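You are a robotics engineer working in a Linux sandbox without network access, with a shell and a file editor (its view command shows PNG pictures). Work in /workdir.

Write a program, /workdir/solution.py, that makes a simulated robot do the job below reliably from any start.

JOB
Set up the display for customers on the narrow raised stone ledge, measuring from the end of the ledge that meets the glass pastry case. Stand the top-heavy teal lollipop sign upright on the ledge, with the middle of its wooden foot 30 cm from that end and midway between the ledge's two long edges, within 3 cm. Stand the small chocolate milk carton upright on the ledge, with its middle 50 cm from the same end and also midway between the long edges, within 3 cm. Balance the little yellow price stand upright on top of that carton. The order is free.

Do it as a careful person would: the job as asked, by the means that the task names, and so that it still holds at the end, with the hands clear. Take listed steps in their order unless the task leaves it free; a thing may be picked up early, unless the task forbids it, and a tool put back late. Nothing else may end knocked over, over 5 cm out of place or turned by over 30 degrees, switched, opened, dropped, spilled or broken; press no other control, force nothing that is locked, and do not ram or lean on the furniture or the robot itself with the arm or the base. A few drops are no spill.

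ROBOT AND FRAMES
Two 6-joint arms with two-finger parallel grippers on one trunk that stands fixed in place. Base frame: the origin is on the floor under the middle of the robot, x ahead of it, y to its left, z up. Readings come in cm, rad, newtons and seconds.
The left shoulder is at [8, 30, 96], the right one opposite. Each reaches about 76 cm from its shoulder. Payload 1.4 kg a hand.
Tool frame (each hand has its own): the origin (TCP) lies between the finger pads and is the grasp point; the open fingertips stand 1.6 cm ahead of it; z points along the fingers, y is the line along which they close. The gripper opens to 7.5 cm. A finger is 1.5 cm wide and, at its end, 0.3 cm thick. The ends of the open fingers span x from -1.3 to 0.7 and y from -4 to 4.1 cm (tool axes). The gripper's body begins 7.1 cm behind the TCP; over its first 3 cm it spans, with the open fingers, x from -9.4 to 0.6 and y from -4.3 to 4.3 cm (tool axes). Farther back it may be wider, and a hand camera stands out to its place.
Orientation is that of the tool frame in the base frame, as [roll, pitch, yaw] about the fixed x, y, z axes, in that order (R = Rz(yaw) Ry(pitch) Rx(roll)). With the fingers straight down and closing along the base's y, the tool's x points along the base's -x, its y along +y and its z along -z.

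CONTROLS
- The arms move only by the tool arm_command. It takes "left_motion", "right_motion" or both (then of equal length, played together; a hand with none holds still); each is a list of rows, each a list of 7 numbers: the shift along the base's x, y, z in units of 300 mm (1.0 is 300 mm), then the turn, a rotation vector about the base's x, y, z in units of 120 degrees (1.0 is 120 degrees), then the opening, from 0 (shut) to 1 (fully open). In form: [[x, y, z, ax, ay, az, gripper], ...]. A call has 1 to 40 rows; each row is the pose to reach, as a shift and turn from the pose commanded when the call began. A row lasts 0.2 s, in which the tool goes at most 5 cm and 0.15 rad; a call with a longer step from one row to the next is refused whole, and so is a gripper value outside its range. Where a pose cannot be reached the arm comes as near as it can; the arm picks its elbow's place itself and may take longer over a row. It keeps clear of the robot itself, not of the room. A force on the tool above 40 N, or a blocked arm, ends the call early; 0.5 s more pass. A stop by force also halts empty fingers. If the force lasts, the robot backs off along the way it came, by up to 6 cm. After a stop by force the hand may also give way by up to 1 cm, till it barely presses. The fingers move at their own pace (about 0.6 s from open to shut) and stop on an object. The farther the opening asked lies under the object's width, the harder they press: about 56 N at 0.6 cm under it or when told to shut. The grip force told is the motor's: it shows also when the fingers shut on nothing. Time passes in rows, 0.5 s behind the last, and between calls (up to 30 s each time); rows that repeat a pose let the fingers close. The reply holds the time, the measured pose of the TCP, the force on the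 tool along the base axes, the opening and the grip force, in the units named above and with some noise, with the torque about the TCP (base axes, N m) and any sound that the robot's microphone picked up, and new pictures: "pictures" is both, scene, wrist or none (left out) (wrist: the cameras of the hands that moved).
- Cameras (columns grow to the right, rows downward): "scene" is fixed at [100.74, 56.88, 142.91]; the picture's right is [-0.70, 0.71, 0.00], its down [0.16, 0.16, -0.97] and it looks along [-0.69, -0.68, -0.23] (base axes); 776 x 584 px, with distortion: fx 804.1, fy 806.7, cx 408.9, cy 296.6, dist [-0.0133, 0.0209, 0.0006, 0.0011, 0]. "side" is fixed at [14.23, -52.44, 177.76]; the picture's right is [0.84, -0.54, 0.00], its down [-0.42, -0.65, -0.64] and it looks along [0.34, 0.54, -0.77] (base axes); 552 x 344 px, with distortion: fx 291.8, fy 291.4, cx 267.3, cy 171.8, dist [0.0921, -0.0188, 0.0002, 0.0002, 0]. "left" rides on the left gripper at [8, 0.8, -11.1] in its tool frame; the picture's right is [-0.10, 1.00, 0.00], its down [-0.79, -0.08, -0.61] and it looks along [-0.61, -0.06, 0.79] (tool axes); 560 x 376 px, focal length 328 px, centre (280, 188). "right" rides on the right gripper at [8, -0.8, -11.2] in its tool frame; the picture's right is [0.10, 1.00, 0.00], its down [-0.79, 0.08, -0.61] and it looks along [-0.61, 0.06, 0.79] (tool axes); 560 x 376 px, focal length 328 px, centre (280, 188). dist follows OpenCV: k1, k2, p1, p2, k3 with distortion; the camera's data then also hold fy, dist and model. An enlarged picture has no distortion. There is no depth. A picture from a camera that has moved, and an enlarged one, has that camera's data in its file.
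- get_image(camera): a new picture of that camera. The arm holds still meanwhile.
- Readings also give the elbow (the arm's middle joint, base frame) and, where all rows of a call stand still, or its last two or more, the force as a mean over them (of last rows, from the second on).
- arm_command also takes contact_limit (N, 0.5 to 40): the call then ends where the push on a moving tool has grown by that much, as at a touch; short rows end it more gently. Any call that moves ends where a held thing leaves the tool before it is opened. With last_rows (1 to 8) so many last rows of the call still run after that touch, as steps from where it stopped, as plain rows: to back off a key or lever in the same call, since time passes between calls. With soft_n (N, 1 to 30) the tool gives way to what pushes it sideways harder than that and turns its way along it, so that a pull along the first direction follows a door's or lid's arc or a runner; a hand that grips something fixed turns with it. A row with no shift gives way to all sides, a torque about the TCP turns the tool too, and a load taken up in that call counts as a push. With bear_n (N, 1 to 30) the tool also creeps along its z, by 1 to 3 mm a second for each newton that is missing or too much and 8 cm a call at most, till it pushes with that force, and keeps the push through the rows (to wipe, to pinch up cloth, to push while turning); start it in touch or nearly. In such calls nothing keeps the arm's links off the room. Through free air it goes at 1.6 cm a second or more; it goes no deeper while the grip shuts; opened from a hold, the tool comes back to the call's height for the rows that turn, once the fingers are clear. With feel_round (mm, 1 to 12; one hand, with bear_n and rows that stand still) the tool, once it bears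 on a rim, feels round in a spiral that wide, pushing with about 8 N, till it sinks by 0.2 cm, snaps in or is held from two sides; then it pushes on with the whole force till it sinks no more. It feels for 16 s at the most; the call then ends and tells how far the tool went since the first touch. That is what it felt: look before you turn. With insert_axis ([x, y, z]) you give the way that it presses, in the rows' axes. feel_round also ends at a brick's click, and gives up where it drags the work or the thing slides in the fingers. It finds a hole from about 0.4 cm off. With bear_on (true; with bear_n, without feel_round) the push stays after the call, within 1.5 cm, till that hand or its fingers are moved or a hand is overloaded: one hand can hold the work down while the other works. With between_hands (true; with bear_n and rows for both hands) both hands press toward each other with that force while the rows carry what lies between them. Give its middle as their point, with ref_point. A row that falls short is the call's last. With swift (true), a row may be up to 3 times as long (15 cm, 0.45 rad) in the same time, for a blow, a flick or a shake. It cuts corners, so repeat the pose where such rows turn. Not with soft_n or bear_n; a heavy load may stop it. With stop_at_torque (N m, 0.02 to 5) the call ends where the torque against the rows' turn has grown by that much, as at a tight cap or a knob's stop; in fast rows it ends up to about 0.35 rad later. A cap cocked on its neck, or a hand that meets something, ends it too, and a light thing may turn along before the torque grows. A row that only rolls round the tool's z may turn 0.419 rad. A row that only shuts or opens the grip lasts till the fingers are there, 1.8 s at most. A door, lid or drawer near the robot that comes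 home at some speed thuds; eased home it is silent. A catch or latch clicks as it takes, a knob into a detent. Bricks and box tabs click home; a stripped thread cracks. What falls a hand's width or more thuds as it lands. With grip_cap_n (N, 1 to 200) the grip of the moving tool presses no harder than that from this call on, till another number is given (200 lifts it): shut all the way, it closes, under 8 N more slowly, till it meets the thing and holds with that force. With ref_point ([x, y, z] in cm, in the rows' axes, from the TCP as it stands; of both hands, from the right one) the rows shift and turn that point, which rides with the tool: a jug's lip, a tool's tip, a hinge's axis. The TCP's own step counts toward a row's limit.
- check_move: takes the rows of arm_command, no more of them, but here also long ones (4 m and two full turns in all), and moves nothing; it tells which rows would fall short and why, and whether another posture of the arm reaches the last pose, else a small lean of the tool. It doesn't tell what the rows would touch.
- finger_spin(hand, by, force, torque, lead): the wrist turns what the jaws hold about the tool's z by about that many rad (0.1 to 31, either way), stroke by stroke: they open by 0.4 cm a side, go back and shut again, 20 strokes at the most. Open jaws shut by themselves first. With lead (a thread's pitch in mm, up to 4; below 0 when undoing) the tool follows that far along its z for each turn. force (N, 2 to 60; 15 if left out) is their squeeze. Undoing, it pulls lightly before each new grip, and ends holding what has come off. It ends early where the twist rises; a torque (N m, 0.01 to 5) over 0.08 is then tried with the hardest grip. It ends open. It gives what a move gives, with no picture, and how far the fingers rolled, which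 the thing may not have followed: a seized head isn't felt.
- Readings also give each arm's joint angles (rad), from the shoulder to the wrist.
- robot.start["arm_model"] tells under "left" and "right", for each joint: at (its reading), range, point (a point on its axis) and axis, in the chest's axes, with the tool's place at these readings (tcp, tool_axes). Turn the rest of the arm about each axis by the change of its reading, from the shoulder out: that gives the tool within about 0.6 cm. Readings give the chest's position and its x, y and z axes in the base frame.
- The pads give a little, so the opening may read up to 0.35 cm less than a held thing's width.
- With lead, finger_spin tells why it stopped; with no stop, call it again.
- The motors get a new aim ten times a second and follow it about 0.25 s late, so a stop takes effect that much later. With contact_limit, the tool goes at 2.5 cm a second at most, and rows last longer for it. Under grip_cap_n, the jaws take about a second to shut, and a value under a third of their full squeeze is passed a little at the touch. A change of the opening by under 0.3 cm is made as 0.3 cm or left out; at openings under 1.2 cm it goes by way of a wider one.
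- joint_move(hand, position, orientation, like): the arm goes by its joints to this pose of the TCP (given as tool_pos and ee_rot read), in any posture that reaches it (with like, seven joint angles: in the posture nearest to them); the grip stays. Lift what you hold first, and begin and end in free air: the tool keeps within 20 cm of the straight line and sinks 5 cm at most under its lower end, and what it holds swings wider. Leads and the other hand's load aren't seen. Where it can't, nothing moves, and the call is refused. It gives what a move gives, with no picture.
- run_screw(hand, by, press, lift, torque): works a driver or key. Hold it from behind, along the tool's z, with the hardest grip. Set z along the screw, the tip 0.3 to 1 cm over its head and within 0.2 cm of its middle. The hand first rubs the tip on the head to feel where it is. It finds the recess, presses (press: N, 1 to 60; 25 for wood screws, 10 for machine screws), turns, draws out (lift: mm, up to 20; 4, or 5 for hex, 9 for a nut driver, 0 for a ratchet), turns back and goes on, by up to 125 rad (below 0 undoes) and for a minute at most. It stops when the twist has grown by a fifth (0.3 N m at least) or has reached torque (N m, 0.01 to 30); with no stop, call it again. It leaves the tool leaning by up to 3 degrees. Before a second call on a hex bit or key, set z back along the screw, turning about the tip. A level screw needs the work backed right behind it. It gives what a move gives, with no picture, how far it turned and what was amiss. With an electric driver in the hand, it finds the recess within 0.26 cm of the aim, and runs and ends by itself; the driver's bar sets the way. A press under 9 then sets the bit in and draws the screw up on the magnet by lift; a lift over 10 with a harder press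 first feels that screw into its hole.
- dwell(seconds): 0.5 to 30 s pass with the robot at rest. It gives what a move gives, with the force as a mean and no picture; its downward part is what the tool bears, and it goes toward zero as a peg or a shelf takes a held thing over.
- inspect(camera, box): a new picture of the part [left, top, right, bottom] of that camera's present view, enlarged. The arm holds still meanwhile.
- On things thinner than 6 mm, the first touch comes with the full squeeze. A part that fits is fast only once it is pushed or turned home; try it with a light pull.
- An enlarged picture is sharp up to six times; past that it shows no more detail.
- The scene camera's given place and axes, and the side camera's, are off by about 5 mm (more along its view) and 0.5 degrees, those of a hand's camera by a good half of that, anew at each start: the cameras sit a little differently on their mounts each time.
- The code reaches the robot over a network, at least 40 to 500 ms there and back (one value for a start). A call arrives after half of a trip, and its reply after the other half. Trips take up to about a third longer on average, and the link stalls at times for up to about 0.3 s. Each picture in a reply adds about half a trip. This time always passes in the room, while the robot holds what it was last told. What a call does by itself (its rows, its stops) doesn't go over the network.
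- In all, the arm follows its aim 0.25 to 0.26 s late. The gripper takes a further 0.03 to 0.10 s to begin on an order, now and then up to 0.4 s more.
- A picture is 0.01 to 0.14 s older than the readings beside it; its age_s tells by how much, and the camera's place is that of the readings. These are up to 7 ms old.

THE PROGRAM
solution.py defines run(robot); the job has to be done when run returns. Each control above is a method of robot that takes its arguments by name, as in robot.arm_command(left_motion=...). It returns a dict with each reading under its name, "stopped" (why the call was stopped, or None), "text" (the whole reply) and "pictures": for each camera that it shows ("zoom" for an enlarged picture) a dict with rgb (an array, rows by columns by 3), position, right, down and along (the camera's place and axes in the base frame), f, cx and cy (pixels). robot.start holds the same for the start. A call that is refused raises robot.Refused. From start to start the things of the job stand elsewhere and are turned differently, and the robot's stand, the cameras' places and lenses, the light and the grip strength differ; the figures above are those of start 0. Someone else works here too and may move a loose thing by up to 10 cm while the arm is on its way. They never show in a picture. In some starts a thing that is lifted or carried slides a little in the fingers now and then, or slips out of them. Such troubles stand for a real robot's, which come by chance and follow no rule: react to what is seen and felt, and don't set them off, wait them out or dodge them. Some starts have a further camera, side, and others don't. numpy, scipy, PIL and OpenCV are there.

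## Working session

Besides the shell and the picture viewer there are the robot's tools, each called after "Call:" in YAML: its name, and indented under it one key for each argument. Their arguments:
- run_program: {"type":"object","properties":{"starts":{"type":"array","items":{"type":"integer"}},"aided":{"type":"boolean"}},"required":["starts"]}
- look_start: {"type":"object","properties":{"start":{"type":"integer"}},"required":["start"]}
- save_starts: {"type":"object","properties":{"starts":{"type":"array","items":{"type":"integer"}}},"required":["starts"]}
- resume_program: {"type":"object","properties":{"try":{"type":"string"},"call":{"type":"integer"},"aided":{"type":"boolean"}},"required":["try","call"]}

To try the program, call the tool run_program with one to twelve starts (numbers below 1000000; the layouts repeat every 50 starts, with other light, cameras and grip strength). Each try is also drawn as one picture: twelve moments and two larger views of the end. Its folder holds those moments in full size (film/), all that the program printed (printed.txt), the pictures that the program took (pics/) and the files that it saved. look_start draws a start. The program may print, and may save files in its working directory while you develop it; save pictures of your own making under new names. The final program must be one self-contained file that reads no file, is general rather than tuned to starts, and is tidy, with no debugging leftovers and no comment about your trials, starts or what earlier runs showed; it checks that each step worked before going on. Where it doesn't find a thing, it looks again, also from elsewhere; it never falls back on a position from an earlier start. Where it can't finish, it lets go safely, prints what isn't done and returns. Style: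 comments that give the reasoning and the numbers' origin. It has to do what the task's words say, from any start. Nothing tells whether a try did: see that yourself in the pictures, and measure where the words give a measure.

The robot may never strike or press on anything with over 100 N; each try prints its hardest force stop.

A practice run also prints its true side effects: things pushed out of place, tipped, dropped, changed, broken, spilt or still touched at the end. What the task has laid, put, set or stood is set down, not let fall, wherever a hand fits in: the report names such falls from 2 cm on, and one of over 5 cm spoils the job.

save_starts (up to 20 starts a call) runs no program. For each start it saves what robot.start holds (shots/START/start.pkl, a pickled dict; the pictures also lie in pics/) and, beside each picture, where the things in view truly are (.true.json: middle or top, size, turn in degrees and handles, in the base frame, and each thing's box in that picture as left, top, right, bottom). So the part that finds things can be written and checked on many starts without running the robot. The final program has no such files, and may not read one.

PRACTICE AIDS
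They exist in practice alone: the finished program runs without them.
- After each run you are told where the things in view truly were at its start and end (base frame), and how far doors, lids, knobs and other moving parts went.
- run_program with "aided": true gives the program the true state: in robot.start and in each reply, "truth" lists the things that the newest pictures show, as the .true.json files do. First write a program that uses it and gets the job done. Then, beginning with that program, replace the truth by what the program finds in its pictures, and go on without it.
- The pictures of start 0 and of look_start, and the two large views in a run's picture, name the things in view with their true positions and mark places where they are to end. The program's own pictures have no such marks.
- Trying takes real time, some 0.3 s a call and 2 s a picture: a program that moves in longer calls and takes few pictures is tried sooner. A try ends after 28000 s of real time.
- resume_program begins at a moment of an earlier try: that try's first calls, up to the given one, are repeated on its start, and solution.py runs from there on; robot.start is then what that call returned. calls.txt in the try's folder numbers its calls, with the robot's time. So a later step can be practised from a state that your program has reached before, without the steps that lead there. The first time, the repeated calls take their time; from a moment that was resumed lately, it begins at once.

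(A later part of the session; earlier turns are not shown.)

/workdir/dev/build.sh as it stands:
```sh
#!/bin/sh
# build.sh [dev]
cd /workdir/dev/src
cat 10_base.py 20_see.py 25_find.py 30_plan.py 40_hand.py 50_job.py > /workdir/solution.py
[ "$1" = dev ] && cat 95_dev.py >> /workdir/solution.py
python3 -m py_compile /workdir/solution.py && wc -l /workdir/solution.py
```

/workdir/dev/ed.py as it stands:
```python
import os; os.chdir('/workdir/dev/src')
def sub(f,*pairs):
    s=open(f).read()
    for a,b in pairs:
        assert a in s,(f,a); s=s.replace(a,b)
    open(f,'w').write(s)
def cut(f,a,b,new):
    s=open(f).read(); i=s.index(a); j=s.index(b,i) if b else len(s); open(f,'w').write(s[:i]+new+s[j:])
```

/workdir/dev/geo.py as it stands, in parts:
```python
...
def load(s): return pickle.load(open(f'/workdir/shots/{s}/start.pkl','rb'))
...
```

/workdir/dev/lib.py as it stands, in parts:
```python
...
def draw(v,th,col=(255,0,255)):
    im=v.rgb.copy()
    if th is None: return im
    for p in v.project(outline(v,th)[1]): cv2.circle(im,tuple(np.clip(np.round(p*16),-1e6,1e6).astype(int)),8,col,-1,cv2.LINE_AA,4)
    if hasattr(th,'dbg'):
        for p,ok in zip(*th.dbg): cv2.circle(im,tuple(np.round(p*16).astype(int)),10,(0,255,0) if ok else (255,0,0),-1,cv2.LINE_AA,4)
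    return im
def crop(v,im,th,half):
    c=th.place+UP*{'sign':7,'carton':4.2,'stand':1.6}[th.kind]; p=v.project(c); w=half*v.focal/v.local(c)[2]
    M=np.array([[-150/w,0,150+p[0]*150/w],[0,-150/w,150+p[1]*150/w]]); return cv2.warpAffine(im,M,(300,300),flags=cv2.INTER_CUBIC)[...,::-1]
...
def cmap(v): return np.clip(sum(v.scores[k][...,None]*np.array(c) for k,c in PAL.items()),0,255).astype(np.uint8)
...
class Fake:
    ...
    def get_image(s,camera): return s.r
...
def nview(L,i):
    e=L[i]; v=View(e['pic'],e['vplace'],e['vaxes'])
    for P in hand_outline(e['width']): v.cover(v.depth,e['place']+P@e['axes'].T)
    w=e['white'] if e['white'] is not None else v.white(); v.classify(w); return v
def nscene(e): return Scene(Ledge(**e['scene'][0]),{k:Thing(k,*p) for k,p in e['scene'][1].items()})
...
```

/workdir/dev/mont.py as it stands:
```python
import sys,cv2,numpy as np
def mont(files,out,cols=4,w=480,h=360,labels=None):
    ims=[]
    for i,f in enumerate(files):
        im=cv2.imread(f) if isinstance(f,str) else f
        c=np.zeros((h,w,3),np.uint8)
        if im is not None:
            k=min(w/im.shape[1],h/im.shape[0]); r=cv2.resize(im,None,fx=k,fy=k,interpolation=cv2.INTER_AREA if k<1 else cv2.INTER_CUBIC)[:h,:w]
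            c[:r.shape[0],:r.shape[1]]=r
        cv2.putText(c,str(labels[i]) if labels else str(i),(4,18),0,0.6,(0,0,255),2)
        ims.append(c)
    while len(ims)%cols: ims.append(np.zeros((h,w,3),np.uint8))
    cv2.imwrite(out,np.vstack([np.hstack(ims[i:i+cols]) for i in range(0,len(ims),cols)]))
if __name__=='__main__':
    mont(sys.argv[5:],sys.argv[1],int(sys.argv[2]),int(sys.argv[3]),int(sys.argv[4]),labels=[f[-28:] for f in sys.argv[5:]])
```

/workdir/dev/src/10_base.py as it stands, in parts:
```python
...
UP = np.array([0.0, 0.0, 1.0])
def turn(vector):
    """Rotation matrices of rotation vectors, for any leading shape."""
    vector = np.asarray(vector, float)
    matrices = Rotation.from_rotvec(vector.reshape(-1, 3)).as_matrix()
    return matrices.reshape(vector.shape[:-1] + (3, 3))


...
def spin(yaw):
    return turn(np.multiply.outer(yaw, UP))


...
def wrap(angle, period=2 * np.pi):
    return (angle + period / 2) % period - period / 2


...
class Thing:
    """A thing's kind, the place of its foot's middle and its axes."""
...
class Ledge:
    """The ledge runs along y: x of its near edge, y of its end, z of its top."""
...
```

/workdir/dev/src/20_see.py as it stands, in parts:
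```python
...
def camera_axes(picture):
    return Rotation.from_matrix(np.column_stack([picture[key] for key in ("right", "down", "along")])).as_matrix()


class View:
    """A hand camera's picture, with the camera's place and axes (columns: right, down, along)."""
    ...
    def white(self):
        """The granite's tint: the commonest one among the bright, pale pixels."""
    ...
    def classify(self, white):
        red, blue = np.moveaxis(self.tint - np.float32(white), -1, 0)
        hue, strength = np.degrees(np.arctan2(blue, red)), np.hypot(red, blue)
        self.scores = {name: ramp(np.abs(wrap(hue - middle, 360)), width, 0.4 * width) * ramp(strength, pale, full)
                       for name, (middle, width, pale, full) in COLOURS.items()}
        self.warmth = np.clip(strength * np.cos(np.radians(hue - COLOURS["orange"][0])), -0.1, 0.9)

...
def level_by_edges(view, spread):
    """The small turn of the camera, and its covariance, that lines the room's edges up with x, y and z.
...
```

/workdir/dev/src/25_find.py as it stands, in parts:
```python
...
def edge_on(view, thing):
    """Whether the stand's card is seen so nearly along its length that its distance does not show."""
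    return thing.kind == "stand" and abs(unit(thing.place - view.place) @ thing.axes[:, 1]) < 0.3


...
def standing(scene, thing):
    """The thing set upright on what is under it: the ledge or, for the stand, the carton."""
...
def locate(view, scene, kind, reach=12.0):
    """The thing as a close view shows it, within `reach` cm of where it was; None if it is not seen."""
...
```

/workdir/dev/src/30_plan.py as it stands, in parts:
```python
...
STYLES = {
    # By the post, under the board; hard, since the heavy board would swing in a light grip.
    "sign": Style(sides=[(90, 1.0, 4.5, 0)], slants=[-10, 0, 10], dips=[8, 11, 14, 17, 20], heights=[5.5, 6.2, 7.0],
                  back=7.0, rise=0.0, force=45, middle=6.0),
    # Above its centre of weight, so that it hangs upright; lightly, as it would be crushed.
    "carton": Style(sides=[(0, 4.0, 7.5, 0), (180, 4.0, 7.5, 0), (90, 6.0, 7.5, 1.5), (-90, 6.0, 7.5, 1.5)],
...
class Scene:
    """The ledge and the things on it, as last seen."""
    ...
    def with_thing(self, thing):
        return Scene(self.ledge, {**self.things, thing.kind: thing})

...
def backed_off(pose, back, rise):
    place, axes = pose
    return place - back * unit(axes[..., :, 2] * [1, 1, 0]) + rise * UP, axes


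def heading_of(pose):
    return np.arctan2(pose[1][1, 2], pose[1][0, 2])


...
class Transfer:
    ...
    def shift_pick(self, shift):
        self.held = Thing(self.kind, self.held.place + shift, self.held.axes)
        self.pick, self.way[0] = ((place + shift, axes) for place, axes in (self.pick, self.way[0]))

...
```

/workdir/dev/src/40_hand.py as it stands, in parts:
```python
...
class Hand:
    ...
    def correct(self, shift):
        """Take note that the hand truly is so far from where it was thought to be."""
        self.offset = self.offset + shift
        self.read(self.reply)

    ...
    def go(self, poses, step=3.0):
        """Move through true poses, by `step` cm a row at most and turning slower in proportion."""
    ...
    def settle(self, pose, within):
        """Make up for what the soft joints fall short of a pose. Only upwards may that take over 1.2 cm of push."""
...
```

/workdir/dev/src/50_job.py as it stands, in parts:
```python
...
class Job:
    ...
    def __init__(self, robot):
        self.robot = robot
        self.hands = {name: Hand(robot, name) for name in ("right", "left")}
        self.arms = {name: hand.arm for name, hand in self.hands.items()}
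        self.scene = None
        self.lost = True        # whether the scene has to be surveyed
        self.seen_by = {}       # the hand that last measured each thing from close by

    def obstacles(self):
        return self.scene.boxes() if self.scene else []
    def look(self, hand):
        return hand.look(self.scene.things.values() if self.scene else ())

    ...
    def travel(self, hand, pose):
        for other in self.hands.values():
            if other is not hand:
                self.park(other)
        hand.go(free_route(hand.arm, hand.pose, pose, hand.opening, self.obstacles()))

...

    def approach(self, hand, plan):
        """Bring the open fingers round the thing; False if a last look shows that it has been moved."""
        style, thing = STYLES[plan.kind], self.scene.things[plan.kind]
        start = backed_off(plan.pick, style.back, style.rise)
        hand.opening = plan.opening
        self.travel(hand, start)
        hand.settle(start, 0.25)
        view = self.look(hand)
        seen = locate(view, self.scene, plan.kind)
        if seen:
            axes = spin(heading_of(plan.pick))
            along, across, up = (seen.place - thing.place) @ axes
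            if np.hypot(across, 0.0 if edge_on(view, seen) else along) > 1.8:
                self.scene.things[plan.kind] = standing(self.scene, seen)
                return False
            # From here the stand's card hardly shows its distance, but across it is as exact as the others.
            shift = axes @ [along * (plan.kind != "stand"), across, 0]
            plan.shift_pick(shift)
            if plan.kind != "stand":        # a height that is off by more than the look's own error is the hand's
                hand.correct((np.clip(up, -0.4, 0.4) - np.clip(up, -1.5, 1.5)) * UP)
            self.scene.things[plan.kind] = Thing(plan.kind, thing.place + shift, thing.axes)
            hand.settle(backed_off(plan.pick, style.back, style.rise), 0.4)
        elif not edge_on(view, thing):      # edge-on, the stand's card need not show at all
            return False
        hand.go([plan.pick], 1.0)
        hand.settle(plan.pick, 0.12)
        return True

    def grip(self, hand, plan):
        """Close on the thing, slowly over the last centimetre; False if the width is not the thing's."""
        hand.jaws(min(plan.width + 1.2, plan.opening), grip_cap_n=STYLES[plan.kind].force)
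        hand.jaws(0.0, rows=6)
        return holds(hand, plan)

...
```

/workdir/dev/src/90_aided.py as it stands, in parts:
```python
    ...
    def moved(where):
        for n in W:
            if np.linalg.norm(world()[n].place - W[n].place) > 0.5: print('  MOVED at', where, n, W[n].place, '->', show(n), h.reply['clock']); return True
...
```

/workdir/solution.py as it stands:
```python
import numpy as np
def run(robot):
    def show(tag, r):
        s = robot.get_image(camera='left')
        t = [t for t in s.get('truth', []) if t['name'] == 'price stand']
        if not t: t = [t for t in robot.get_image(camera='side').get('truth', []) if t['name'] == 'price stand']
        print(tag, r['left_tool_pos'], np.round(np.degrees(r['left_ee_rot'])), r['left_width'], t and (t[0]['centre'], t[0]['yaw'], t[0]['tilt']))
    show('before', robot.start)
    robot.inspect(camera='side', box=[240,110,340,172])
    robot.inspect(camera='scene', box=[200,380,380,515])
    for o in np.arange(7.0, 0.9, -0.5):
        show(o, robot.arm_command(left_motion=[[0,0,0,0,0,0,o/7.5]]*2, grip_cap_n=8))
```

View /workdir/dev/m1.png

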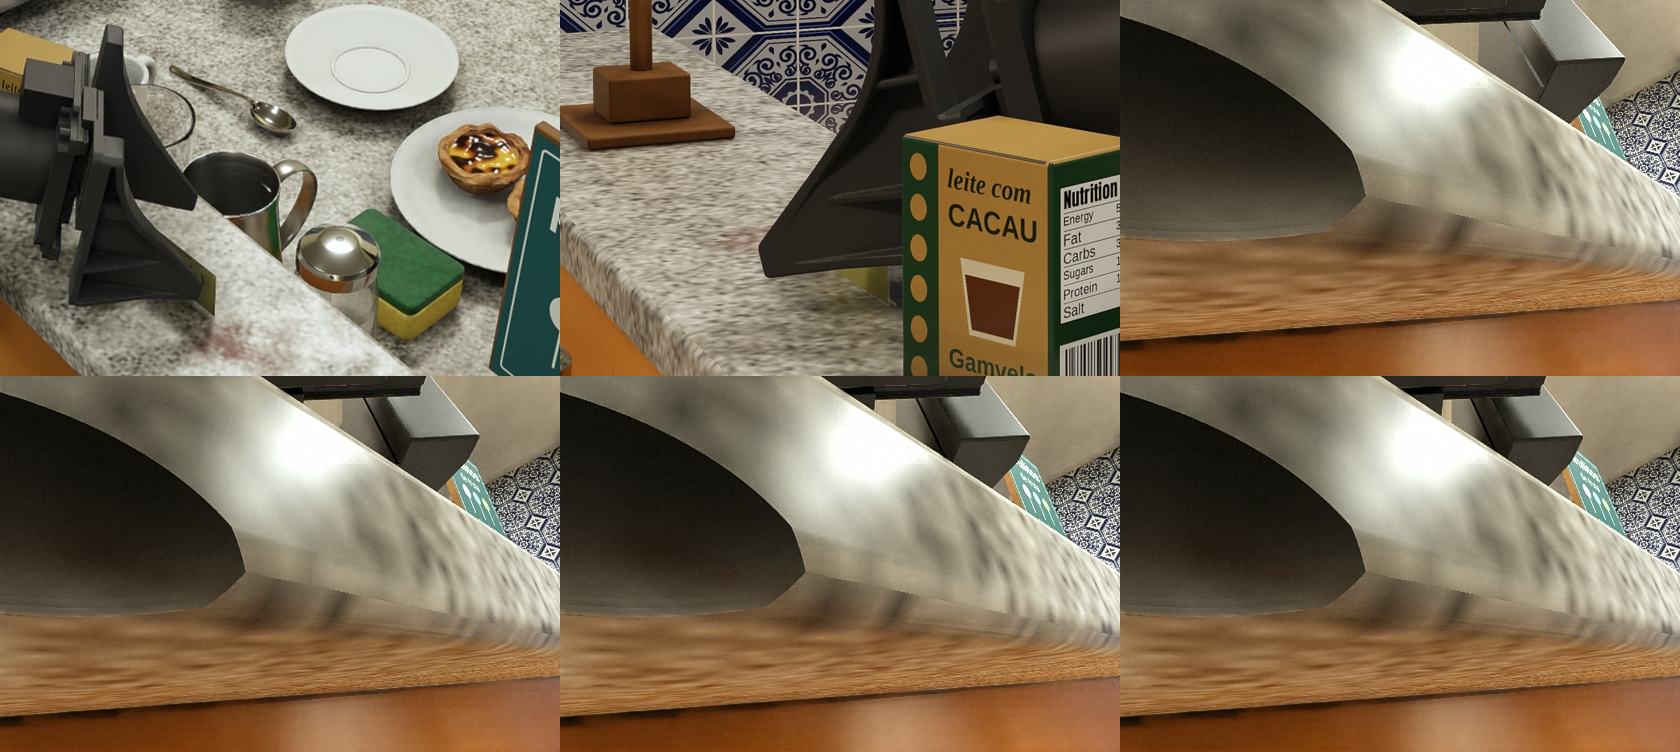

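```bash
cd /workdir/dev; cat > t30.py <<'EOF'
from lib import *
import json
from PIL import Image
def pic(run,n):
    p=json.load(open(f'/workdir/runs/{run}/pics/{n}.json')); p['rgb']=np.array(Image.open(f'/workdir/runs/{run}/pics/{n}.png').convert('RGB')); return p
run='020_start250'
def mk(n,c=None,w=None):
    p=pic(run,n); A=camera_axes(p); v=View(p,np.array(p['position']),A)
    if c is None: c,_=level_by_edges(v,np.eye(3)*0.06**2)
    v.axes=turn(c)@v.axes; v.classify(w if w is not None else v.white()); return v,c
w=mk('017_left')[0].white()
v,c=mk('085_left',w=w); print(np.degrees(c))
sc=Scene(Ledge(44.2,-58.8,104.5),{'stand':Thing('stand',[51.6,0.5,104.5],spin(np.radians(92)))})
ims=[]
for d in ([0,0,0],[1,1,0.8],[0,1,0.8]):
    s=sc.with_thing(Thing('stand',sc.things['stand'].place+d,sc.things['stand'].axes))
    t=locate(v,s,'stand'); print(t and (t.place,np.degrees(t.yaw)))
    ims.append(crop(v,draw(v,t),t,7))
ims.append(crop(v,cmap(v),t,7))
cv2.imwrite('m1.png',cv2.resize(np.hstack(ims),None,fx=1.4,fy=1.4))
EOF
python3 t30.py
```

```text
[0.36 2.09 0.84]
(array([ 52.49,   1.45, 105.44]), np.float64(118.36904565975705))
(array([ 52.63,   1.36, 105.42]), np.float64(118.09031139940053))
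(array([ 52.59,   1.38, 105.43]), np.float64(118.15158493398991))
```

View /workdir/dev/m1.png

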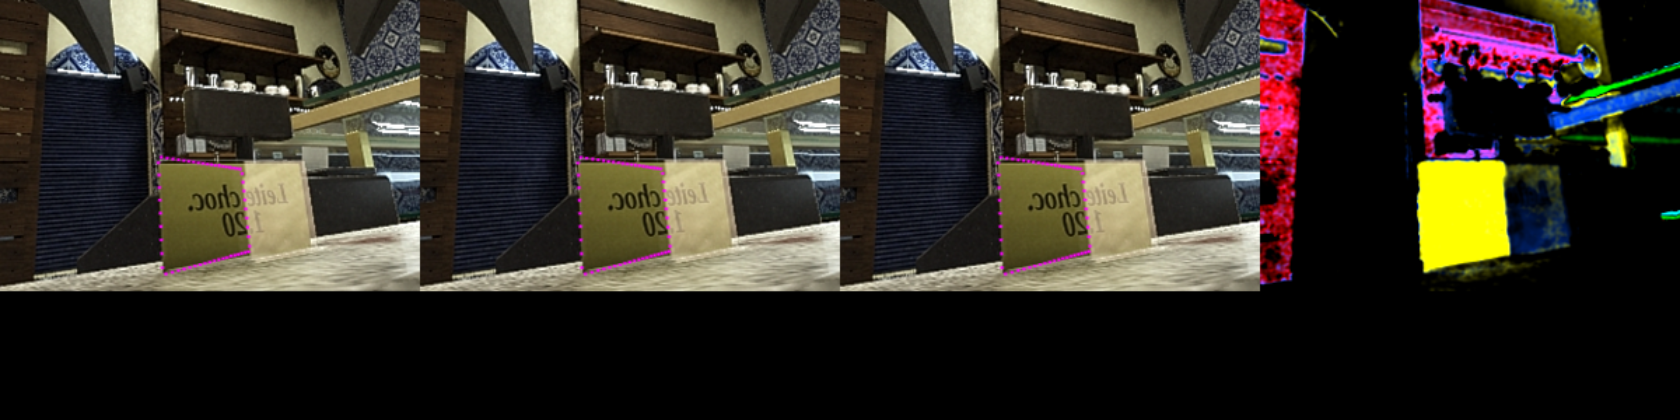

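```bash
cd /workdir; cat > /tmp/exp.tpl <<'EOF'
import numpy as np
DC, DH, DZ = @A@
def run(robot):
    def show(tag, r):
        t = [t for t in robot.get_image(camera='side').get('truth', []) if t['name'] == 'price stand']
        print(tag, r['left_tool_pos'], r['left_width'], t and (t[0]['centre'], t[0]['yaw'], t[0]['tilt']))
    a = np.radians(-38); d = DH * np.array([np.cos(a), np.sin(a), 0]) + DC * np.array([-np.sin(a), np.cos(a), 0]) + [0, 0, DZ]
    r = robot.start; goal = np.array(r['left_tool_pos']) + d
    for i in range(5):
        m = goal - r['left_tool_pos']
        if np.linalg.norm(m) < .12: break
        r = robot.arm_command(left_motion=[list(m * s / 30) + [0, 0, 0, 1] for s in (.33, .66, 1)])
    show('before', r)
    r = robot.arm_command(left_motion=[[0,0,0,0,0,0,o/7.5] for o in (6, 4.5, 2.9, 1.4, 1.4)], grip_cap_n=8); show('half', r)
    r = robot.arm_command(left_motion=[[0,0,0,0,0,0,o/7.5] for o in (1.2, .9, .7, .5, .2, 0, 0)]); show('shut', r)
EOF
sed 's/@A@/0, 0, -0.6/' /tmp/exp.tpl > solution.py
```

```text
(no output)
```

Call:
resume_program:
  try: "runs/020_start250"
  call: 74
  aided: true

```text
start 250: the program ran to its end; ended at 143 s after 9 calls; force stops 0; side effects: price milk tipped; picture: runs/024_start250/film.png
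truly, at the start (base frame, cm): lollipop sign middle [50.0, -18.2, 116.9], turned -90.0 degrees; customers' ledge top [51.2, 36.2, 104.5], turned -90.0 degrees; chocolate milk carton middle [51.3, 14.8, 108.7], turned 113.0 degrees; price stand middle [51.1, 0.5, 106.1], turned 92.0 degrees; tumbler middle [65.0, 21.0, 94.6], turned -90.0 degrees; espresso cup middle [70.5, 31.0, 92.8], turned 10.0 degrees; steel milk jug middle [65.5, 9.5, 95.5], turned 0.0 degrees
truly, at the end (base frame, cm): lollipop sign middle [51.8, -29.3, 117.0], turned -90.0 degrees; chocolate milk carton middle [51.3, 14.8, 108.7], turned 113.0 degrees; price stand middle [52.7, 0.0, 105.1], turned 97.0 degrees; sugar pourer middle [63.5, -1.5, 96.7], turned -90.0 degrees; steel milk jug middle [65.5, 9.5, 95.5], turned 0.0 degrees; tumbler middle [65.0, 21.0, 94.6], turned -90.0 degrees; sponge middle [74.5, 3.5, 91.6]; espresso cup middle [70.5, 31.0, 92.8], turned 10.0 degrees; tongs middle [85.1, -11.0, 91.5], turned 0.0 degrees; custard tart middle [89.0, 7.7, 91.9], turned -90.0 degrees; side plate middle [89.0, 4.0, 91.0], turned -90.0 degrees; teaspoon middle [80.0, 28.0, 90.7], turned -82.0 degrees
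before [51.93, 1.56, 107.3] 7.51 ([51.1, 0.5, 106.1], 92.0, 0)
half [52.03, 1.51, 107.46] 1.5 ([52.7, 0.0, 105.1], 97.0, 90)
shut [52.02, 1.51, 107.46] 0.0 ([52.7, 0.0, 105.1], 97.0, 90)
```

```bash
cd /workdir; sed 's/@A@/-0.65, 0, 0/' /tmp/exp.tpl > solution.py
```

```text
(no output)
```

Call:
resume_program:
  try: "runs/020_start250"
  call: 74
  aided: true

```text
start 250: the program ran to its end; ended at 142 s after 8 calls; force stops 0; side effects: price milk is still touched; picture: runs/025_start250/film.png
truly, at the start (base frame, cm): lollipop sign middle [50.0, -18.2, 116.9], turned -90.0 degrees; customers' ledge top [51.2, 36.2, 104.5], turned -90.0 degrees; chocolate milk carton middle [51.3, 14.8, 108.7], turned 113.0 degrees; price stand middle [51.1, 0.5, 106.1], turned 92.0 degrees; tumbler middle [65.0, 21.0, 94.6], turned -90.0 degrees; espresso cup middle [70.5, 31.0, 92.8], turned 10.0 degrees; steel milk jug middle [65.5, 9.5, 95.5], turned 0.0 degrees
truly, at the end (base frame, cm): lollipop sign middle [51.8, -29.3, 117.0], turned -90.0 degrees; chocolate milk carton middle [51.3, 14.8, 108.7], turned 113.0 degrees; price stand middle [52.8, -0.2, 106.1], turned 143.0 degrees; sugar pourer middle [63.5, -1.5, 96.7], turned -90.0 degrees; steel milk jug middle [65.5, 9.5, 95.5], turned 0.0 degrees; sponge middle [74.5, 3.5, 91.6]; tumbler middle [65.0, 21.0, 94.6], turned -90.0 degrees; espresso cup middle [70.5, 31.0, 92.8], turned 10.0 degrees; tongs middle [85.1, -11.0, 91.5], turned 0.0 degrees; custard tart middle [89.0, 7.7, 91.9], turned -90.0 degrees; side plate middle [89.0, 4.0, 91.0], turned -90.0 degrees; teaspoon middle [80.0, 28.0, 90.7], turned -82.0 degrees
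before [51.53, 0.99, 107.92] 7.51 ([51.1, 0.5, 106.1], 92.0, 0)
half [51.53, 0.98, 107.92] 1.5 ([52.1, -0.4, 106.1], 121.0, 2)
shut [51.54, 0.98, 107.95] 0.17 ([52.8, -0.2, 106.1], 143.0, 1)
```

```bash
cd /workdir; sed 's/@A@/-2.2, -0.4, 0/' /tmp/exp.tpl > solution.py
```

```text
(no output)
```

Call:
resume_program:
  try: "runs/020_start250"
  call: 74
  aided: true

```text
start 250: the program ran to its end; ended at 145 s after 10 calls; force stops 0; side effects: price milk is still touched; picture: runs/026_start250/film.png
truly, at the start (base frame, cm): lollipop sign middle [50.0, -18.2, 116.9], turned -90.0 degrees; customers' ledge top [51.2, 36.2, 104.5], turned -90.0 degrees; chocolate milk carton middle [51.3, 14.8, 108.7], turned 113.0 degrees; price stand middle [51.1, 0.5, 106.1], turned 92.0 degrees; tumbler middle [65.0, 21.0, 94.6], turned -90.0 degrees; espresso cup middle [70.5, 31.0, 92.8], turned 10.0 degrees; steel milk jug middle [65.5, 9.5, 95.5], turned 0.0 degrees
truly, at the end (base frame, cm): lollipop sign middle [51.8, -29.3, 117.0], turned -90.0 degrees; chocolate milk carton middle [51.3, 14.8, 108.7], turned 113.0 degrees; price stand middle [51.7, -1.4, 106.1], turned 143.0 degrees; sugar pourer middle [63.5, -1.5, 96.7], turned -90.0 degrees; steel milk jug middle [65.5, 9.5, 95.5], turned 0.0 degrees; sponge middle [74.5, 3.5, 91.6]; tumbler middle [65.0, 21.0, 94.6], turned -90.0 degrees; tongs middle [85.1, -11.0, 91.5], turned 0.0 degrees; espresso cup middle [70.5, 31.0, 92.8], turned 10.0 degrees; custard tart middle [89.0, 7.7, 91.9], turned -90.0 degrees; side plate middle [89.0, 4.0, 91.0], turned -90.0 degrees; teaspoon middle [80.0, 28.0, 90.7], turned -82.0 degrees
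before [50.27, -0.02, 108.33] 7.51 ([51.1, 0.5, 106.1], 92.0, 0)
half [50.28, -0.08, 108.44] 1.5 ([50.9, -1.6, 106.1], 121.0, 4)
shut [50.28, -0.08, 108.45] 0.17 ([51.7, -1.4, 106.1], 143.0, 1)
```

```bash
cd /workdir/dev; ./build.sh; cat > t31.py <<'EOF'
from lib import *
def ends(view, thing, axes):
    local = (thing.place + np.outer([-3.4, 3.4], thing.axes[:, 0]) - view.place) @ axes
    return local[np.argsort(local[:,1]/local[:,0])]
rows=[]
for f in sorted(glob.glob('/workdir/runs/0[12][16789]_*/log.pkl')):
    run=f.split('/')[-2]
    if run[:3] in('011',): continue
    L=pickle.load(open(f,'rb'))
    for i,e in enumerate(L):
        if not e['tag'].endswith(' pre'): continue
        k=e['tag'].split()[0]; v=nview(L,i); sc=nscene(e); th=sc.things[k]; s=locate(v,sc,k); hd=heading_of((0,e['axes'])); A=spin(hd)
        sl=np.degrees(wrap(hd-th.yaw,np.pi))
        if s is None: rows.append((run,i,k,sl,edge_on(v,th),None)); continue
        d=(s.place-th.place)@A; dy=np.degrees(wrap(s.yaw-th.yaw,np.pi))
        a,b=ends(v,th,A),ends(v,s,A); ab=b[:,1]/b[:,0]*a[:,0]-a[:,1]
        rows.append((run,i,k,sl,edge_on(v,s),(d,dy,ab)))
pickle.dump(rows,open('pre.pkl','wb'))
for k in STYLES:
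    R=[r for r in rows if r[2]==k]; ok=[r for r in R if r[5]]
    print(k,len(R),'none',[(r[0],r[1],round(r[3]),bool(r[4])) for r in R if not r[5]])
    for eo in (False,True):
        D=np.array([[*r[5][0],r[5][1]] for r in ok if r[4]==eo])
        if len(D): print('  edge_on',eo,len(D),'mean',D.mean(0),'sd',D.std(0),'max',np.abs(D).max(0))
for r in rows:
    if r[2]=='stand' and r[5] and (abs(r[5][0][1]-np.median([0,*r[5][2]]))>.3 or abs(r[5][0][1])>.6): print(r[0],r[1],round(r[3]),r[4],r[5][0],round(r[5][1]),r[5][2])
EOF
time python3 t31.py
```

```text
1465 /workdir/solution.py
sign 36 none []
  edge_on False 36 mean [-0.37 -0.15  0.41  0.64] sd [0.25 0.2  0.33 1.06] max [1.03 0.67 1.09 3.95]
carton 40 none []
  edge_on False 40 mean [ 0.13 -0.07  0.08  0.28] sd [0.48 0.54 0.27 3.76] max [1.82 2.45 0.87 9.87]
stand 105 none [('019_start201', 17, 0, True), ('019_start203', 33, 1, True), ('019_start212', 32, 0, True)]
  edge_on False 41 mean [ 0.08 -0.06  0.14  0.32] sd [0.37 0.22 0.25 1.45] max [0.92 0.57 0.72 6.58]
  edge_on True 61 mean [-0.06 -0.19  0.05 -0.18] sd [1.1  0.54 0.23 1.78] max [3.63 1.48 0.83 6.97]
016_start116 32 0 True [-0.33 -1.48 -0.1 ] 0 [-1.96 -1.19]
016_start116 40 0 True [-0.34 -1.42 -0.11] 0 [-1.76 -1.22]
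016_start116 47 -1 True [-0.04 -1.43 -0.05] 0 [-1.77 -1.22]
016_start116 54 0 True [-0.37 -1.44 -0.02] 0 [-1.82 -1.22]
016_start116 61 0 True [-0.52 -1.32 -0.11] 0 [-1.73 -1.08]
016_start116 68 0 True [-0.16 -1.33 -0.14] 0 [-1.65 -1.13]
016_start116 75 0 True [-0.09 -1.32 -0.11] 0 [-1.59 -1.15]
016_start116 82 0 True [ 0.03 -1.32 -0.07] 0 [-1.57 -1.15]
016_start155 14 10 True [-1.5   0.52  0.09] 6 [0.86 0.13]
017_start161 33 -10 True [-2.41 -0.63  0.26] -7 [-0.22 -1.  ]
017_start163 16 0 True [ 0.2  -0.69  0.25] -1 [-0.72 -0.66]
019_start205 20 50 False [ 0.76 -0.57 -0.37] 7 [-0.11 -0.86]
021_start250 32 -10 True [-3.34 -0.47  0.28] -7 [-0.05 -0.78]
real	1m3.200s
user	0m59.672s
sys	0m2.820s
```

```bash
cd /workdir/dev; python3 - <<'EOF'
import pickle,numpy as np
np.set_printoptions(suppress=True,precision=2)
for r in pickle.load(open('pre.pkl','rb')):
    if r[2]=='carton' and (np.abs(r[5][0]).max()>.7 or abs(r[5][1])>7): print(r[0],r[1],round(r[3]),r[5][0],round(r[5][1]))
EOF
grep -B4 -A6 ABAND /workdir/runs/01[679]_*/dev.txt | cut -d/ -f4- | cut -c1-140 | grep -v 016_start116 | head -50; grep -m1 -B7 -A3 ABAND /workdir/runs/016_start116/dev.txt | cut -c1-140
```

```text
016_start150 22 0 [-0.28 -0.63  0.2 ] -10
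016_start154 22 -90 [ 0.96 -1.3   0.19] 3
016_start154 26 -9 [1.67 2.45 0.7 ] 7
016_start154 30 89 [0.28 0.52 0.87] 0
017_start116 24 8 [-0.14 -0.64  0.19] -8
017_start154 24 90 [ 0.74 -1.05  0.27] 1
017_start166 24 0 [-0.39 -0.44  0.22] -10
019_start205 16 -89 [-1.82  0.58  0.87] 9
--
016_start154/dev.txt-  look#19-20 st l (1.0,1.0,0.0)0 off (1.0,0.0,-0.9)  [50.9,-17.9,106.1] y-170 t0
016_start154/dev.txt-  look#21-21 ca l (1.3,1.6,0.0)0 off (1.2,0.0,-0.1)  [52.6,24.8,108.7] y-126 t0
016_start154/dev.txt-carton l c1.6 w6.0 az-36>-40 dip24 up2.5 t144
016_start154/dev.txt-  pre#22 (1.0,-1.3,0.2) [52.6,24.8,108.7] y-126 t0
016_start154/dev.txt:  APPROACH ABANDONED
016_start154/dev.txt-  look#23-24 st l (0.9,1.1,0.0)-1 off (1.2,0.0,-1.0)  [50.9,-17.9,106.1] y-170 t0
016_start154/dev.txt-  look#25-25 ca l (3.6,-1.6,0.0)-6 off (3.4,0.0,0.3)  [52.6,24.8,108.7] y-126 t0
016_start154/dev.txt-carton l c2.6 w4.0 az40>-30 dip24 up2.5 t164
016_start154/dev.txt-  pre#26 (1.7,2.5,0.7) [52.6,24.8,108.7] y-126 t0
016_start154/dev.txt:  APPROACH ABANDONED
016_start154/dev.txt-    #27 stand look: stand (2.2,-0.2,1.2) (3.1,0.9,1.2)-0
016_start154/dev.txt-  look#27-28 st l (1.0,0.9,0.0)-0 off (1.2,0.0,-0.9)  [50.9,-17.9,106.1] y-170 t0
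016_start154/dev.txt-    #29 carton look: carton (-2.6,-1.9,-0.8) (0.8,-0.5,-0.7)2
016_start154/dev.txt-  look#29-29 ca l (1.9,-0.5,0.0)2 off (2.3,0.0,-0.1)  [52.6,24.8,108.7] y-126 t0
016_start154/dev.txt-carton l c1.8 w6.0 az-34>-30 dip24 up2.5 t187
016_start154/dev.txt-  pre#30 (0.3,0.5,0.9) [52.6,24.8,108.7] y-126 t0
--
019_start205/dev.txt-  look#13-14 st l (1.5,0.2,0.0)0 off (0.9,0.0,-0.5)  [53.4,7.5,106.1] y104 t0
019_start205/dev.txt-  look#15-15 ca l (1.9,0.6,0.0)-8 off (-0.3,0.0,0.6)  [52.9,29.0,108.7] y136 t0
019_start205/dev.txt-carton* l c1.7 w6.0 op7.5 az38>0 dip31 up2.5 t118
019_start205/dev.txt-  pre#16 (-1.8,0.6,0.9) [52.9,29.0,108.7] y136 t0
019_start205/dev.txt:  APPROACH ABANDONED
019_start205/dev.txt-  look#17-17 si l (1.1,0.1,-0.0)0 off (0.8,-0.2,-0.6)  [50.1,-23.4,117.0] y-90 t0
019_start205/dev.txt-  look#18-19 st l (1.6,0.3,0.0)1 off (0.9,-0.2,-0.5)  [53.4,7.5,106.1] y104 t0
019_start205/dev.txt-stand* l c6.6 w0.2 op7.5 az-25>-20 dip20 up2.5 t158
019_start205/dev.txt-  pre#20 (0.8,-0.6,-0.4) [53.4,7.5,106.1] y104 t0
019_start205/dev.txt-  grip 0.12 30.8 True
019_start205/dev.txt-  held#21 w0.12 [55.1,5.9,108.2] y155 t0 (0.9,0.8,0.1)-0   
  look#25-25 ca l (-0.0,0.8,0.0)0 off (1.0,0.0,-0.1)  [56.3,-10.3,108.7] y140 t0
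  look#26-26 ca r (-0.1,-0.5,0.0)2 off (0.7,0.0,-0.2)  [56.3,-10.3,108.7] y140 t0
  look#27-28 st r (0.1,0.0,0.0)1 off (0.6,0.0,-0.4)  [53.7,-18.1,106.1] y170 t0
  look#29-30 st l (0.2,1.5,0.0)0 off (1.2,0.0,-0.4)  [53.7,-18.1,106.1] y170 t0
  look#31-31 ca l (0.4,0.7,0.0)0 off (1.2,0.0,-0.1) noedge [56.3,-10.3,108.7] y140 t0
stand r c0.8 w0.2 az-10>-10 dip14 up11.0 t218
  pre#32 (-0.3,-1.5,-0.1) [53.7,-18.1,106.1] y170 t0
  APPROACH ABANDONED
  look#33-33 si r (0.2,-0.8,-0.0)-0 off (0.7,0.0,-0.2)  [56.5,-28.9,117.0] y-90 t0
  look#34-34 ca r (-0.1,-0.6,0.0)2 off (0.6,0.0,-0.3)  [56.3,-10.3,108.7] y140 t0
  look#35-36 st r (0.1,-0.0,0.0)0 off (0.7,0.0,-0.3)  [53.7,-18.1,106.1] y170 t0
```

```bash
cd /workdir/dev; cat > /tmp/e2.py <<'EOF'
import sys; sys.path.insert(0,'/workdir/dev')
from ed import *
cut('50_job.py','    def approach(self','    def grip(self','''    def unchanged(self, thing):
        """Whether a close look has put the thing back where the last look before a grip had its doubts about it."""
        doubted, self.doubted = self.doubted, thing
        return doubted is not None and doubted.kind == thing.kind and np.linalg.norm(doubted.place - thing.place) < 0.7

    def last_look(self, hand, plan):
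        """Correct the grip by a look from just in front of it; False if the thing may have been moved."""
        view, thing = self.look(hand), self.scene.things[plan.kind]
        seen = locate(view, self.scene, plan.kind)
        if seen is None:        # edge-on, the stand's card need not show at all
            return edge_on(view, thing) or self.unchanged(thing)
        axes = spin(heading_of(plan.pick))
        along, across, up = (seen.place - thing.place) @ axes
        if plan.kind == "stand" and not edge_on(view, thing):
            # From so low, the card's face can mirror a window and then looks shorter, so this corrects nothing.
            # A slanting card topples if the fingers close more than about 0.7 cm off its middle.
            if (abs(across) < 0.6 and abs(along) < 1.2) or self.unchanged(thing):
                return True
        elif np.hypot(across, 0.0 if edge_on(view, seen) else along) < 1.8:
            shift = axes @ [along * (plan.kind != "stand"), across, 0]      # edge-on, the card's distance doesn't show
            plan.shift_pick(shift)
            if plan.kind != "stand":        # a height that is off by more than the look's own error is the hand's
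                hand.correct((np.clip(up, -0.4, 0.4) - np.clip(up, -1.5, 1.5)) * UP)
            self.scene.things[plan.kind] = Thing(plan.kind, thing.place + shift, thing.axes)
            return True
        self.scene.things[plan.kind] = standing(self.scene, seen)
        return False

    def approach(self, hand, plan):
        """Bring the open fingers round the thing; False if it has to be measured anew first."""
        style = STYLES[plan.kind]
        start = backed_off(plan.pick, style.back, style.rise)
        hand.opening = plan.opening
        self.travel(hand, start)
        hand.settle(start, 0.25)
        if not self.last_look(hand, plan):
            return False
        hand.settle(backed_off(plan.pick, style.back, style.rise), 0.4)
        hand.go([plan.pick], 1.0)
        hand.settle(plan.pick, 0.12)
        return True

''')
sub('50_job.py',("        self.seen_by = {}       # the hand that last measured each thing from close by\n",
"        self.seen_by = {}       # the hand that last measured each thing from close by\n        self.doubted = None     # the thing that last failed to show in its place before a grip\n"))
EOF
python3 /tmp/e2.py && ./build.sh dev && awk 'length>120 {print FNR": "length}' src/[1-5]*.py; python3 - <<'EOF'
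import sys; sys.path.insert(0,'/workdir/dev')
import glob,json,re
# stand yaw per shown layout
for f in sorted(glob.glob('/workdir/shots/*/pics/*side.true.json')+glob.glob('/workdir/shots/*/pics/*scene.true.json'),key=lambda f:int(f.split('/')[3])):
    if 'scene' not in f: continue
    d=json.load(open(f)); d=d if isinstance(d,list) else d.get('things',d)
    print(f.split('/')[3],[(t['name'][:5],t['centre'][:2],t['yaw']) for t in d if t['name'] in('price stand','chocolate milk carton')])
EOF
```

```text
1579 /workdir/solution.py
0 [('choco', [51.3, 14.8], 113.0), ('price', [51.1, 0.5], 92.0)]
1 [('choco', [55.9, 22.6], 8.0), ('price', [58.8, 17.2], 21.0)]
2 [('choco', [47.0, 18.7], 38.0), ('price', [50.2, -0.2], 179.0)]
3 [('choco', [43.7, 10.0], -127.0), ('price', [45.5, 2.6], -175.0)]
4 [('choco', [52.6, 24.8], -126.0), ('price', [51.0, 3.9], -158.0)]
5 [('choco', [52.9, 29.0], 136.0), ('price', [53.4, 7.5], 104.0)]
6 [('choco', [49.7, 28.8], 73.0), ('price', [51.2, 14.1], 3.0)]
7 [('choco', [52.1, 25.6], 126.0), ('price', [53.9, 10.0], -69.0)]
8 [('choco', [55.4, 26.3], -170.0), ('price', [55.4, -0.6], 139.0)]
9 [('choco', [53.2, 20.3], 177.0), ('price', [50.1, 11.8], 149.0)]
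10 [('choco', [55.5, 23.6], -147.0), ('price', [57.5, 5.5], 170.0)]
11 [('choco', [51.5, 25.0], -120.0), ('price', [50.4, 13.7], 42.0)]
12 [('choco', [56.2, 32.7], -152.0), ('price', [55.9, 16.6], -107.0)]
13 [('choco', [57.4, 24.1], 162.0), ('price', [57.2, 10.0], 29.0)]
14 [('choco', [51.9, 22.8], 37.0), ('price', [52.3, 1.2], -59.0)]
15 [('choco', [50.4, 19.2], 14.0), ('price', [51.7, 11.8], 55.0)]
16 [('choco', [57.3, 20.5], 131.0), ('price', [54.1, 0.8], 153.0)]
17 [('choco', [54.9, 22.8], -8.0), ('price', [57.0, 14.2], -142.0)]
18 [('choco', [48.3, 18.5], -99.0), ('price', [50.4, -2.7], 19.0)]
19 [('choco', [55.4, 21.7], 165.0), ('price', [58.0, 8.8], -5.0)]
```

Call:
run_program:
  starts: [300,350,400,255,305,257,262,312,264,265]
  aided: true

```text
start 300: the program ran to its end; ended at 406 s after 243 calls; force stops 0; side effects: none; picture: runs/027_start300/film.png
truly, at the start (base frame, cm): lollipop sign middle [50.0, -18.2, 116.9], turned -90.0 degrees; customers' ledge top [51.2, 36.2, 104.5], turned -90.0 degrees; chocolate milk carton middle [51.3, 14.8, 108.7], turned 113.0 degrees; price stand middle [51.1, 0.5, 106.1], turned 92.0 degrees; tumbler middle [65.0, 21.0, 94.6], turned -90.0 degrees; espresso cup middle [70.5, 31.0, 92.8], turned 10.0 degrees; steel milk jug middle [65.5, 9.5, 95.5], turned 0.0 degrees
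truly, at the end (base frame, cm): lollipop sign middle [51.5, -29.0, 117.0], turned -92.0 degrees; customers' ledge top [51.2, 36.2, 104.5], turned -90.0 degrees; chocolate milk carton middle [50.9, -9.0, 108.7], turned 140.0 degrees; price stand middle [50.6, -9.6, 114.6], turned 160.0 degrees
The sign has slid in the fingers; setting it down to take it afresh.
The sign, the carton and the price stand are in place.

start 350: the program ran to its end; ended at 348 s after 189 calls; force stops 0; side effects: none; picture: runs/027_start350/film.png
truly, at the start (base frame, cm): lollipop sign middle [50.0, -18.2, 116.9], turned -90.0 degrees; customers' ledge top [51.2, 36.2, 104.5], turned -90.0 degrees; chocolate milk carton middle [51.3, 14.8, 108.7], turned 113.0 degrees; price stand middle [51.1, 0.5, 106.1], turned 92.0 degrees; tumbler middle [65.0, 21.0, 94.6], turned -90.0 degrees; espresso cup middle [70.5, 31.0, 92.8], turned 10.0 degrees; steel milk jug middle [65.5, 9.5, 95.5], turned 0.0 degrees
truly, at the end (base frame, cm): lollipop sign middle [52.0, -29.3, 116.9], turned -90.0 degrees; customers' ledge top [51.2, 36.2, 104.5], turned -90.0 degrees; chocolate milk carton middle [51.1, -9.1, 108.7], turned 140.0 degrees; price stand middle [51.3, -8.6, 114.6], turned 20.0 degrees
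The sign, the carton and the price stand are in place.

start 400: the program ran to its end; ended at 414 s after 215 calls; force stops 0; side effects: none; picture: runs/027_start400/film.png
truly, at the start (base frame, cm): lollipop sign middle [50.0, -18.2, 116.9], turned -90.0 degrees; customers' ledge top [51.2, 36.2, 104.5], turned -90.0 degrees; chocolate milk carton middle [51.3, 14.8, 108.7], turned 113.0 degrees; price stand middle [51.1, 0.5, 106.1], turned 92.0 degrees; tumbler middle [65.0, 21.0, 94.6], turned -90.0 degrees; espresso cup middle [70.5, 31.0, 92.8], turned 10.0 degrees; steel milk jug middle [65.5, 9.5, 95.5], turned 0.0 degrees
truly, at the end (base frame, cm): lollipop sign middle [51.8, -28.9, 116.9], turned -90.0 degrees; customers' ledge top [51.2, 36.2, 104.5], turned -90.0 degrees; chocolate milk carton middle [51.2, -9.3, 108.7], turned 139.0 degrees; price stand middle [50.9, -9.6, 114.6], turned 160.0 degrees
The sign, the carton and the price stand are in place.

start 255: the program ran to its end; ended at 321 s after 224 calls; force stops 0; side effects: none; picture: runs/027_start255/film.png
truly, at the start (base frame, cm): lollipop sign middle [53.9, -11.6, 116.9], turned -90.0 degrees; customers' ledge top [51.2, 41.2, 104.5], turned -90.0 degrees; chocolate milk carton middle [52.9, 29.0, 108.7], turned 136.0 degrees; price stand middle [53.4, 7.5, 106.1], turned 104.0 degrees; tumbler middle [65.0, 26.0, 94.6], turned -90.0 degrees; steel milk jug middle [65.5, 14.5, 95.5], turned 0.0 degrees; espresso cup middle [70.5, 36.0, 92.8], turned 10.0 degrees
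truly, at the end (base frame, cm): lollipop sign middle [51.7, -23.9, 116.9], turned -94.0 degrees; customers' ledge top [51.2, 41.2, 104.5], turned -90.0 degrees; chocolate milk carton middle [51.4, -4.6, 108.7], turned 90.0 degrees; price stand middle [51.4, -5.6, 114.6], turned 169.0 degrees
The sign, the carton and the price stand are in place.

start 305: the program ran to its end; ended at 283 s after 180 calls; force stops 0; side effects: none; picture: runs/027_start305/film.png
truly, at the start (base frame, cm): lollipop sign middle [53.9, -11.6, 116.9], turned -90.0 degrees; customers' ledge top [51.2, 41.2, 104.5], turned -90.0 degrees; chocolate milk carton middle [52.9, 29.0, 108.7], turned 136.0 degrees; price stand middle [53.4, 7.5, 106.1], turned 104.0 degrees; tumbler middle [65.0, 26.0, 94.6], turned -90.0 degrees; steel milk jug middle [65.5, 14.5, 95.5], turned 0.0 degrees; espresso cup middle [70.5, 36.0, 92.8], turned 10.0 degrees
truly, at the end (base frame, cm): lollipop sign middle [51.1, -23.6, 116.9], turned -90.0 degrees; customers' ledge top [51.2, 41.2, 104.5], turned -90.0 degrees; chocolate milk carton middle [51.7, -4.6, 108.7], turned 89.0 degrees; price stand middle [52.8, -5.2, 114.6], turned 159.0 degrees
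The sign, the carton and the price stand are in place.

start 257: the program ran to its end; ended at 293 s after 179 calls; force stops 0; side effects: none; picture: runs/027_start257/film.png
truly, at the start (base frame, cm): lollipop sign middle [51.7, -4.8, 116.9], turned -90.0 degrees; customers' ledge top [51.2, 46.2, 104.5], turned -90.0 degrees; chocolate milk carton middle [52.1, 25.6, 108.7], turned 126.0 degrees; price stand middle [53.9, 10.0, 106.1], turned -69.0 degrees; tumbler middle [65.0, 31.0, 94.6], turned -90.0 degrees; steel milk jug middle [65.5, 19.5, 95.5], turned 0.0 degrees; sugar pourer middle [63.5, 8.5, 96.7], turned -90.0 degrees; espresso cup middle [70.5, 41.0, 92.8], turned 10.0 degrees
truly, at the end (base frame, cm): lollipop sign middle [51.8, -18.3, 116.9], turned -90.0 degrees; customers' ledge top [51.2, 46.2, 104.5], turned -90.0 degrees; chocolate milk carton middle [51.4, 1.2, 108.7], turned 130.0 degrees; price stand middle [51.5, 1.4, 114.6], turned -40.0 degrees
The sign, the carton and the price stand are in place.

start 262: the program ran to its end; ended at 259 s after 181 calls; force stops 0; side effects: none; picture: runs/027_start262/film.png
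truly, at the start (base frame, cm): lollipop sign middle [55.3, -4.6, 116.9], turned -90.0 degrees; customers' ledge top [56.2, 41.2, 104.5], turned -90.0 degrees; chocolate milk carton middle [56.2, 32.7, 108.7], turned -152.0 degrees; price stand middle [55.9, 16.6, 106.1], turned -107.0 degrees; tumbler middle [70.0, 26.0, 94.6], turned -90.0 degrees; steel milk jug middle [70.5, 14.5, 95.5], turned 0.0 degrees; espresso cup middle [75.5, 36.0, 92.8], turned 10.0 degrees
truly, at the end (base frame, cm): lollipop sign middle [56.4, -23.4, 117.0], turned -90.0 degrees; customers' ledge top [56.2, 41.2, 104.5], turned -90.0 degrees; chocolate milk carton middle [55.9, -3.3, 108.7], turned 170.0 degrees; price stand middle [56.2, -3.7, 114.6], turned -180.0 degrees
The sign, the carton and the price stand are in place.

start 312: the program ran to its end; ended at 310 s after 197 calls; force stops 0; side effects: none; picture: runs/027_start312/film.png
truly, at the start (base frame, cm): lollipop sign middle [55.3, -4.6, 116.9], turned -90.0 degrees; customers' ledge top [56.2, 41.2, 104.5], turned -90.0 degrees; chocolate milk carton middle [56.2, 32.7, 108.7], turned -152.0 degrees; price stand middle [55.9, 16.6, 106.1], turned -107.0 degrees; sandwich press plug middle [62.3, 48.0, 97.5], turned 90.0 degrees; tumbler middle [70.0, 26.0, 94.6], turned -90.0 degrees; steel milk jug middle [70.5, 14.5, 95.5], turned 0.0 degrees; sandwich press cord middle [67.2, 53.9, 91.0]; espresso cup middle [75.5, 36.0, 92.8], turned 10.0 degrees
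truly, at the end (base frame, cm): lollipop sign middle [56.7, -23.7, 116.9], turned -90.0 degrees; customers' ledge top [56.2, 41.2, 104.5], turned -90.0 degrees; chocolate milk carton middle [55.7, -3.6, 108.7], turned 170.0 degrees; price stand middle [56.2, -3.8, 114.6], turned 180.0 degrees
The sign, the carton and the price stand are in place.

start 264: the program ran to its end; ended at 320 s after 174 calls; force stops 0; side effects: none; picture: runs/027_start264/film.png
truly, at the start (base frame, cm): lollipop sign middle [53.2, -14.2, 116.9], turned -90.0 degrees; customers' ledge top [51.2, 31.2, 104.5], turned -90.0 degrees; chocolate milk carton middle [51.9, 22.8, 108.7], turned 37.0 degrees; price stand middle [52.3, 1.2, 106.1], turned -59.0 degrees; sandwich press plug middle [57.3, 38.0, 97.5], turned 90.0 degrees; sandwich press cord middle [62.2, 43.9, 91.0]; tumbler middle [65.0, 16.0, 94.6], turned -90.0 degrees; espresso cup middle [70.5, 26.0, 92.8], turned 10.0 degrees; sugar pourer middle [63.5, -6.5, 96.7], turned -90.0 degrees
truly, at the end (base frame, cm): lollipop sign middle [51.2, -34.4, 116.9], turned -90.0 degrees; customers' ledge top [51.2, 31.2, 104.5], turned -90.0 degrees; chocolate milk carton middle [51.8, -14.2, 108.7], turned -19.0 degrees; price stand middle [52.3, -13.6, 114.6], turned -20.0 degrees; sandwich press plug middle [57.3, 38.0, 97.5], turned 90.0 degrees
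The sign, the carton and the price stand are in place.

start 265: the program ran to its end; ended at 399 s after 226 calls; force stops 0; side effects: none; picture: runs/027_start265/film.png
truly, at the start (base frame, cm): lollipop sign middle [53.6, -15.2, 116.9], turned -90.0 degrees; customers' ledge top [51.2, 41.2, 104.5], turned -90.0 degrees; chocolate milk carton middle [50.4, 19.2, 108.7], turned 14.0 degrees; price stand middle [51.7, 11.8, 106.1], turned 55.0 degrees; tumbler middle [65.0, 26.0, 94.6], turned -90.0 degrees; steel milk jug middle [65.5, 14.5, 95.5], turned 0.0 degrees; espresso cup middle [70.5, 36.0, 92.8], turned 10.0 degrees
truly, at the end (base frame, cm): lollipop sign middle [51.2, -23.1, 117.0], turned -90.0 degrees; customers' ledge top [51.2, 41.2, 104.5], turned -90.0 degrees; chocolate milk carton middle [51.0, -3.1, 108.7], turned -10.0 degrees; price stand middle [51.2, -2.1, 114.6], turned -9.0 degrees
The sign, the carton and the price stand are in place.
```

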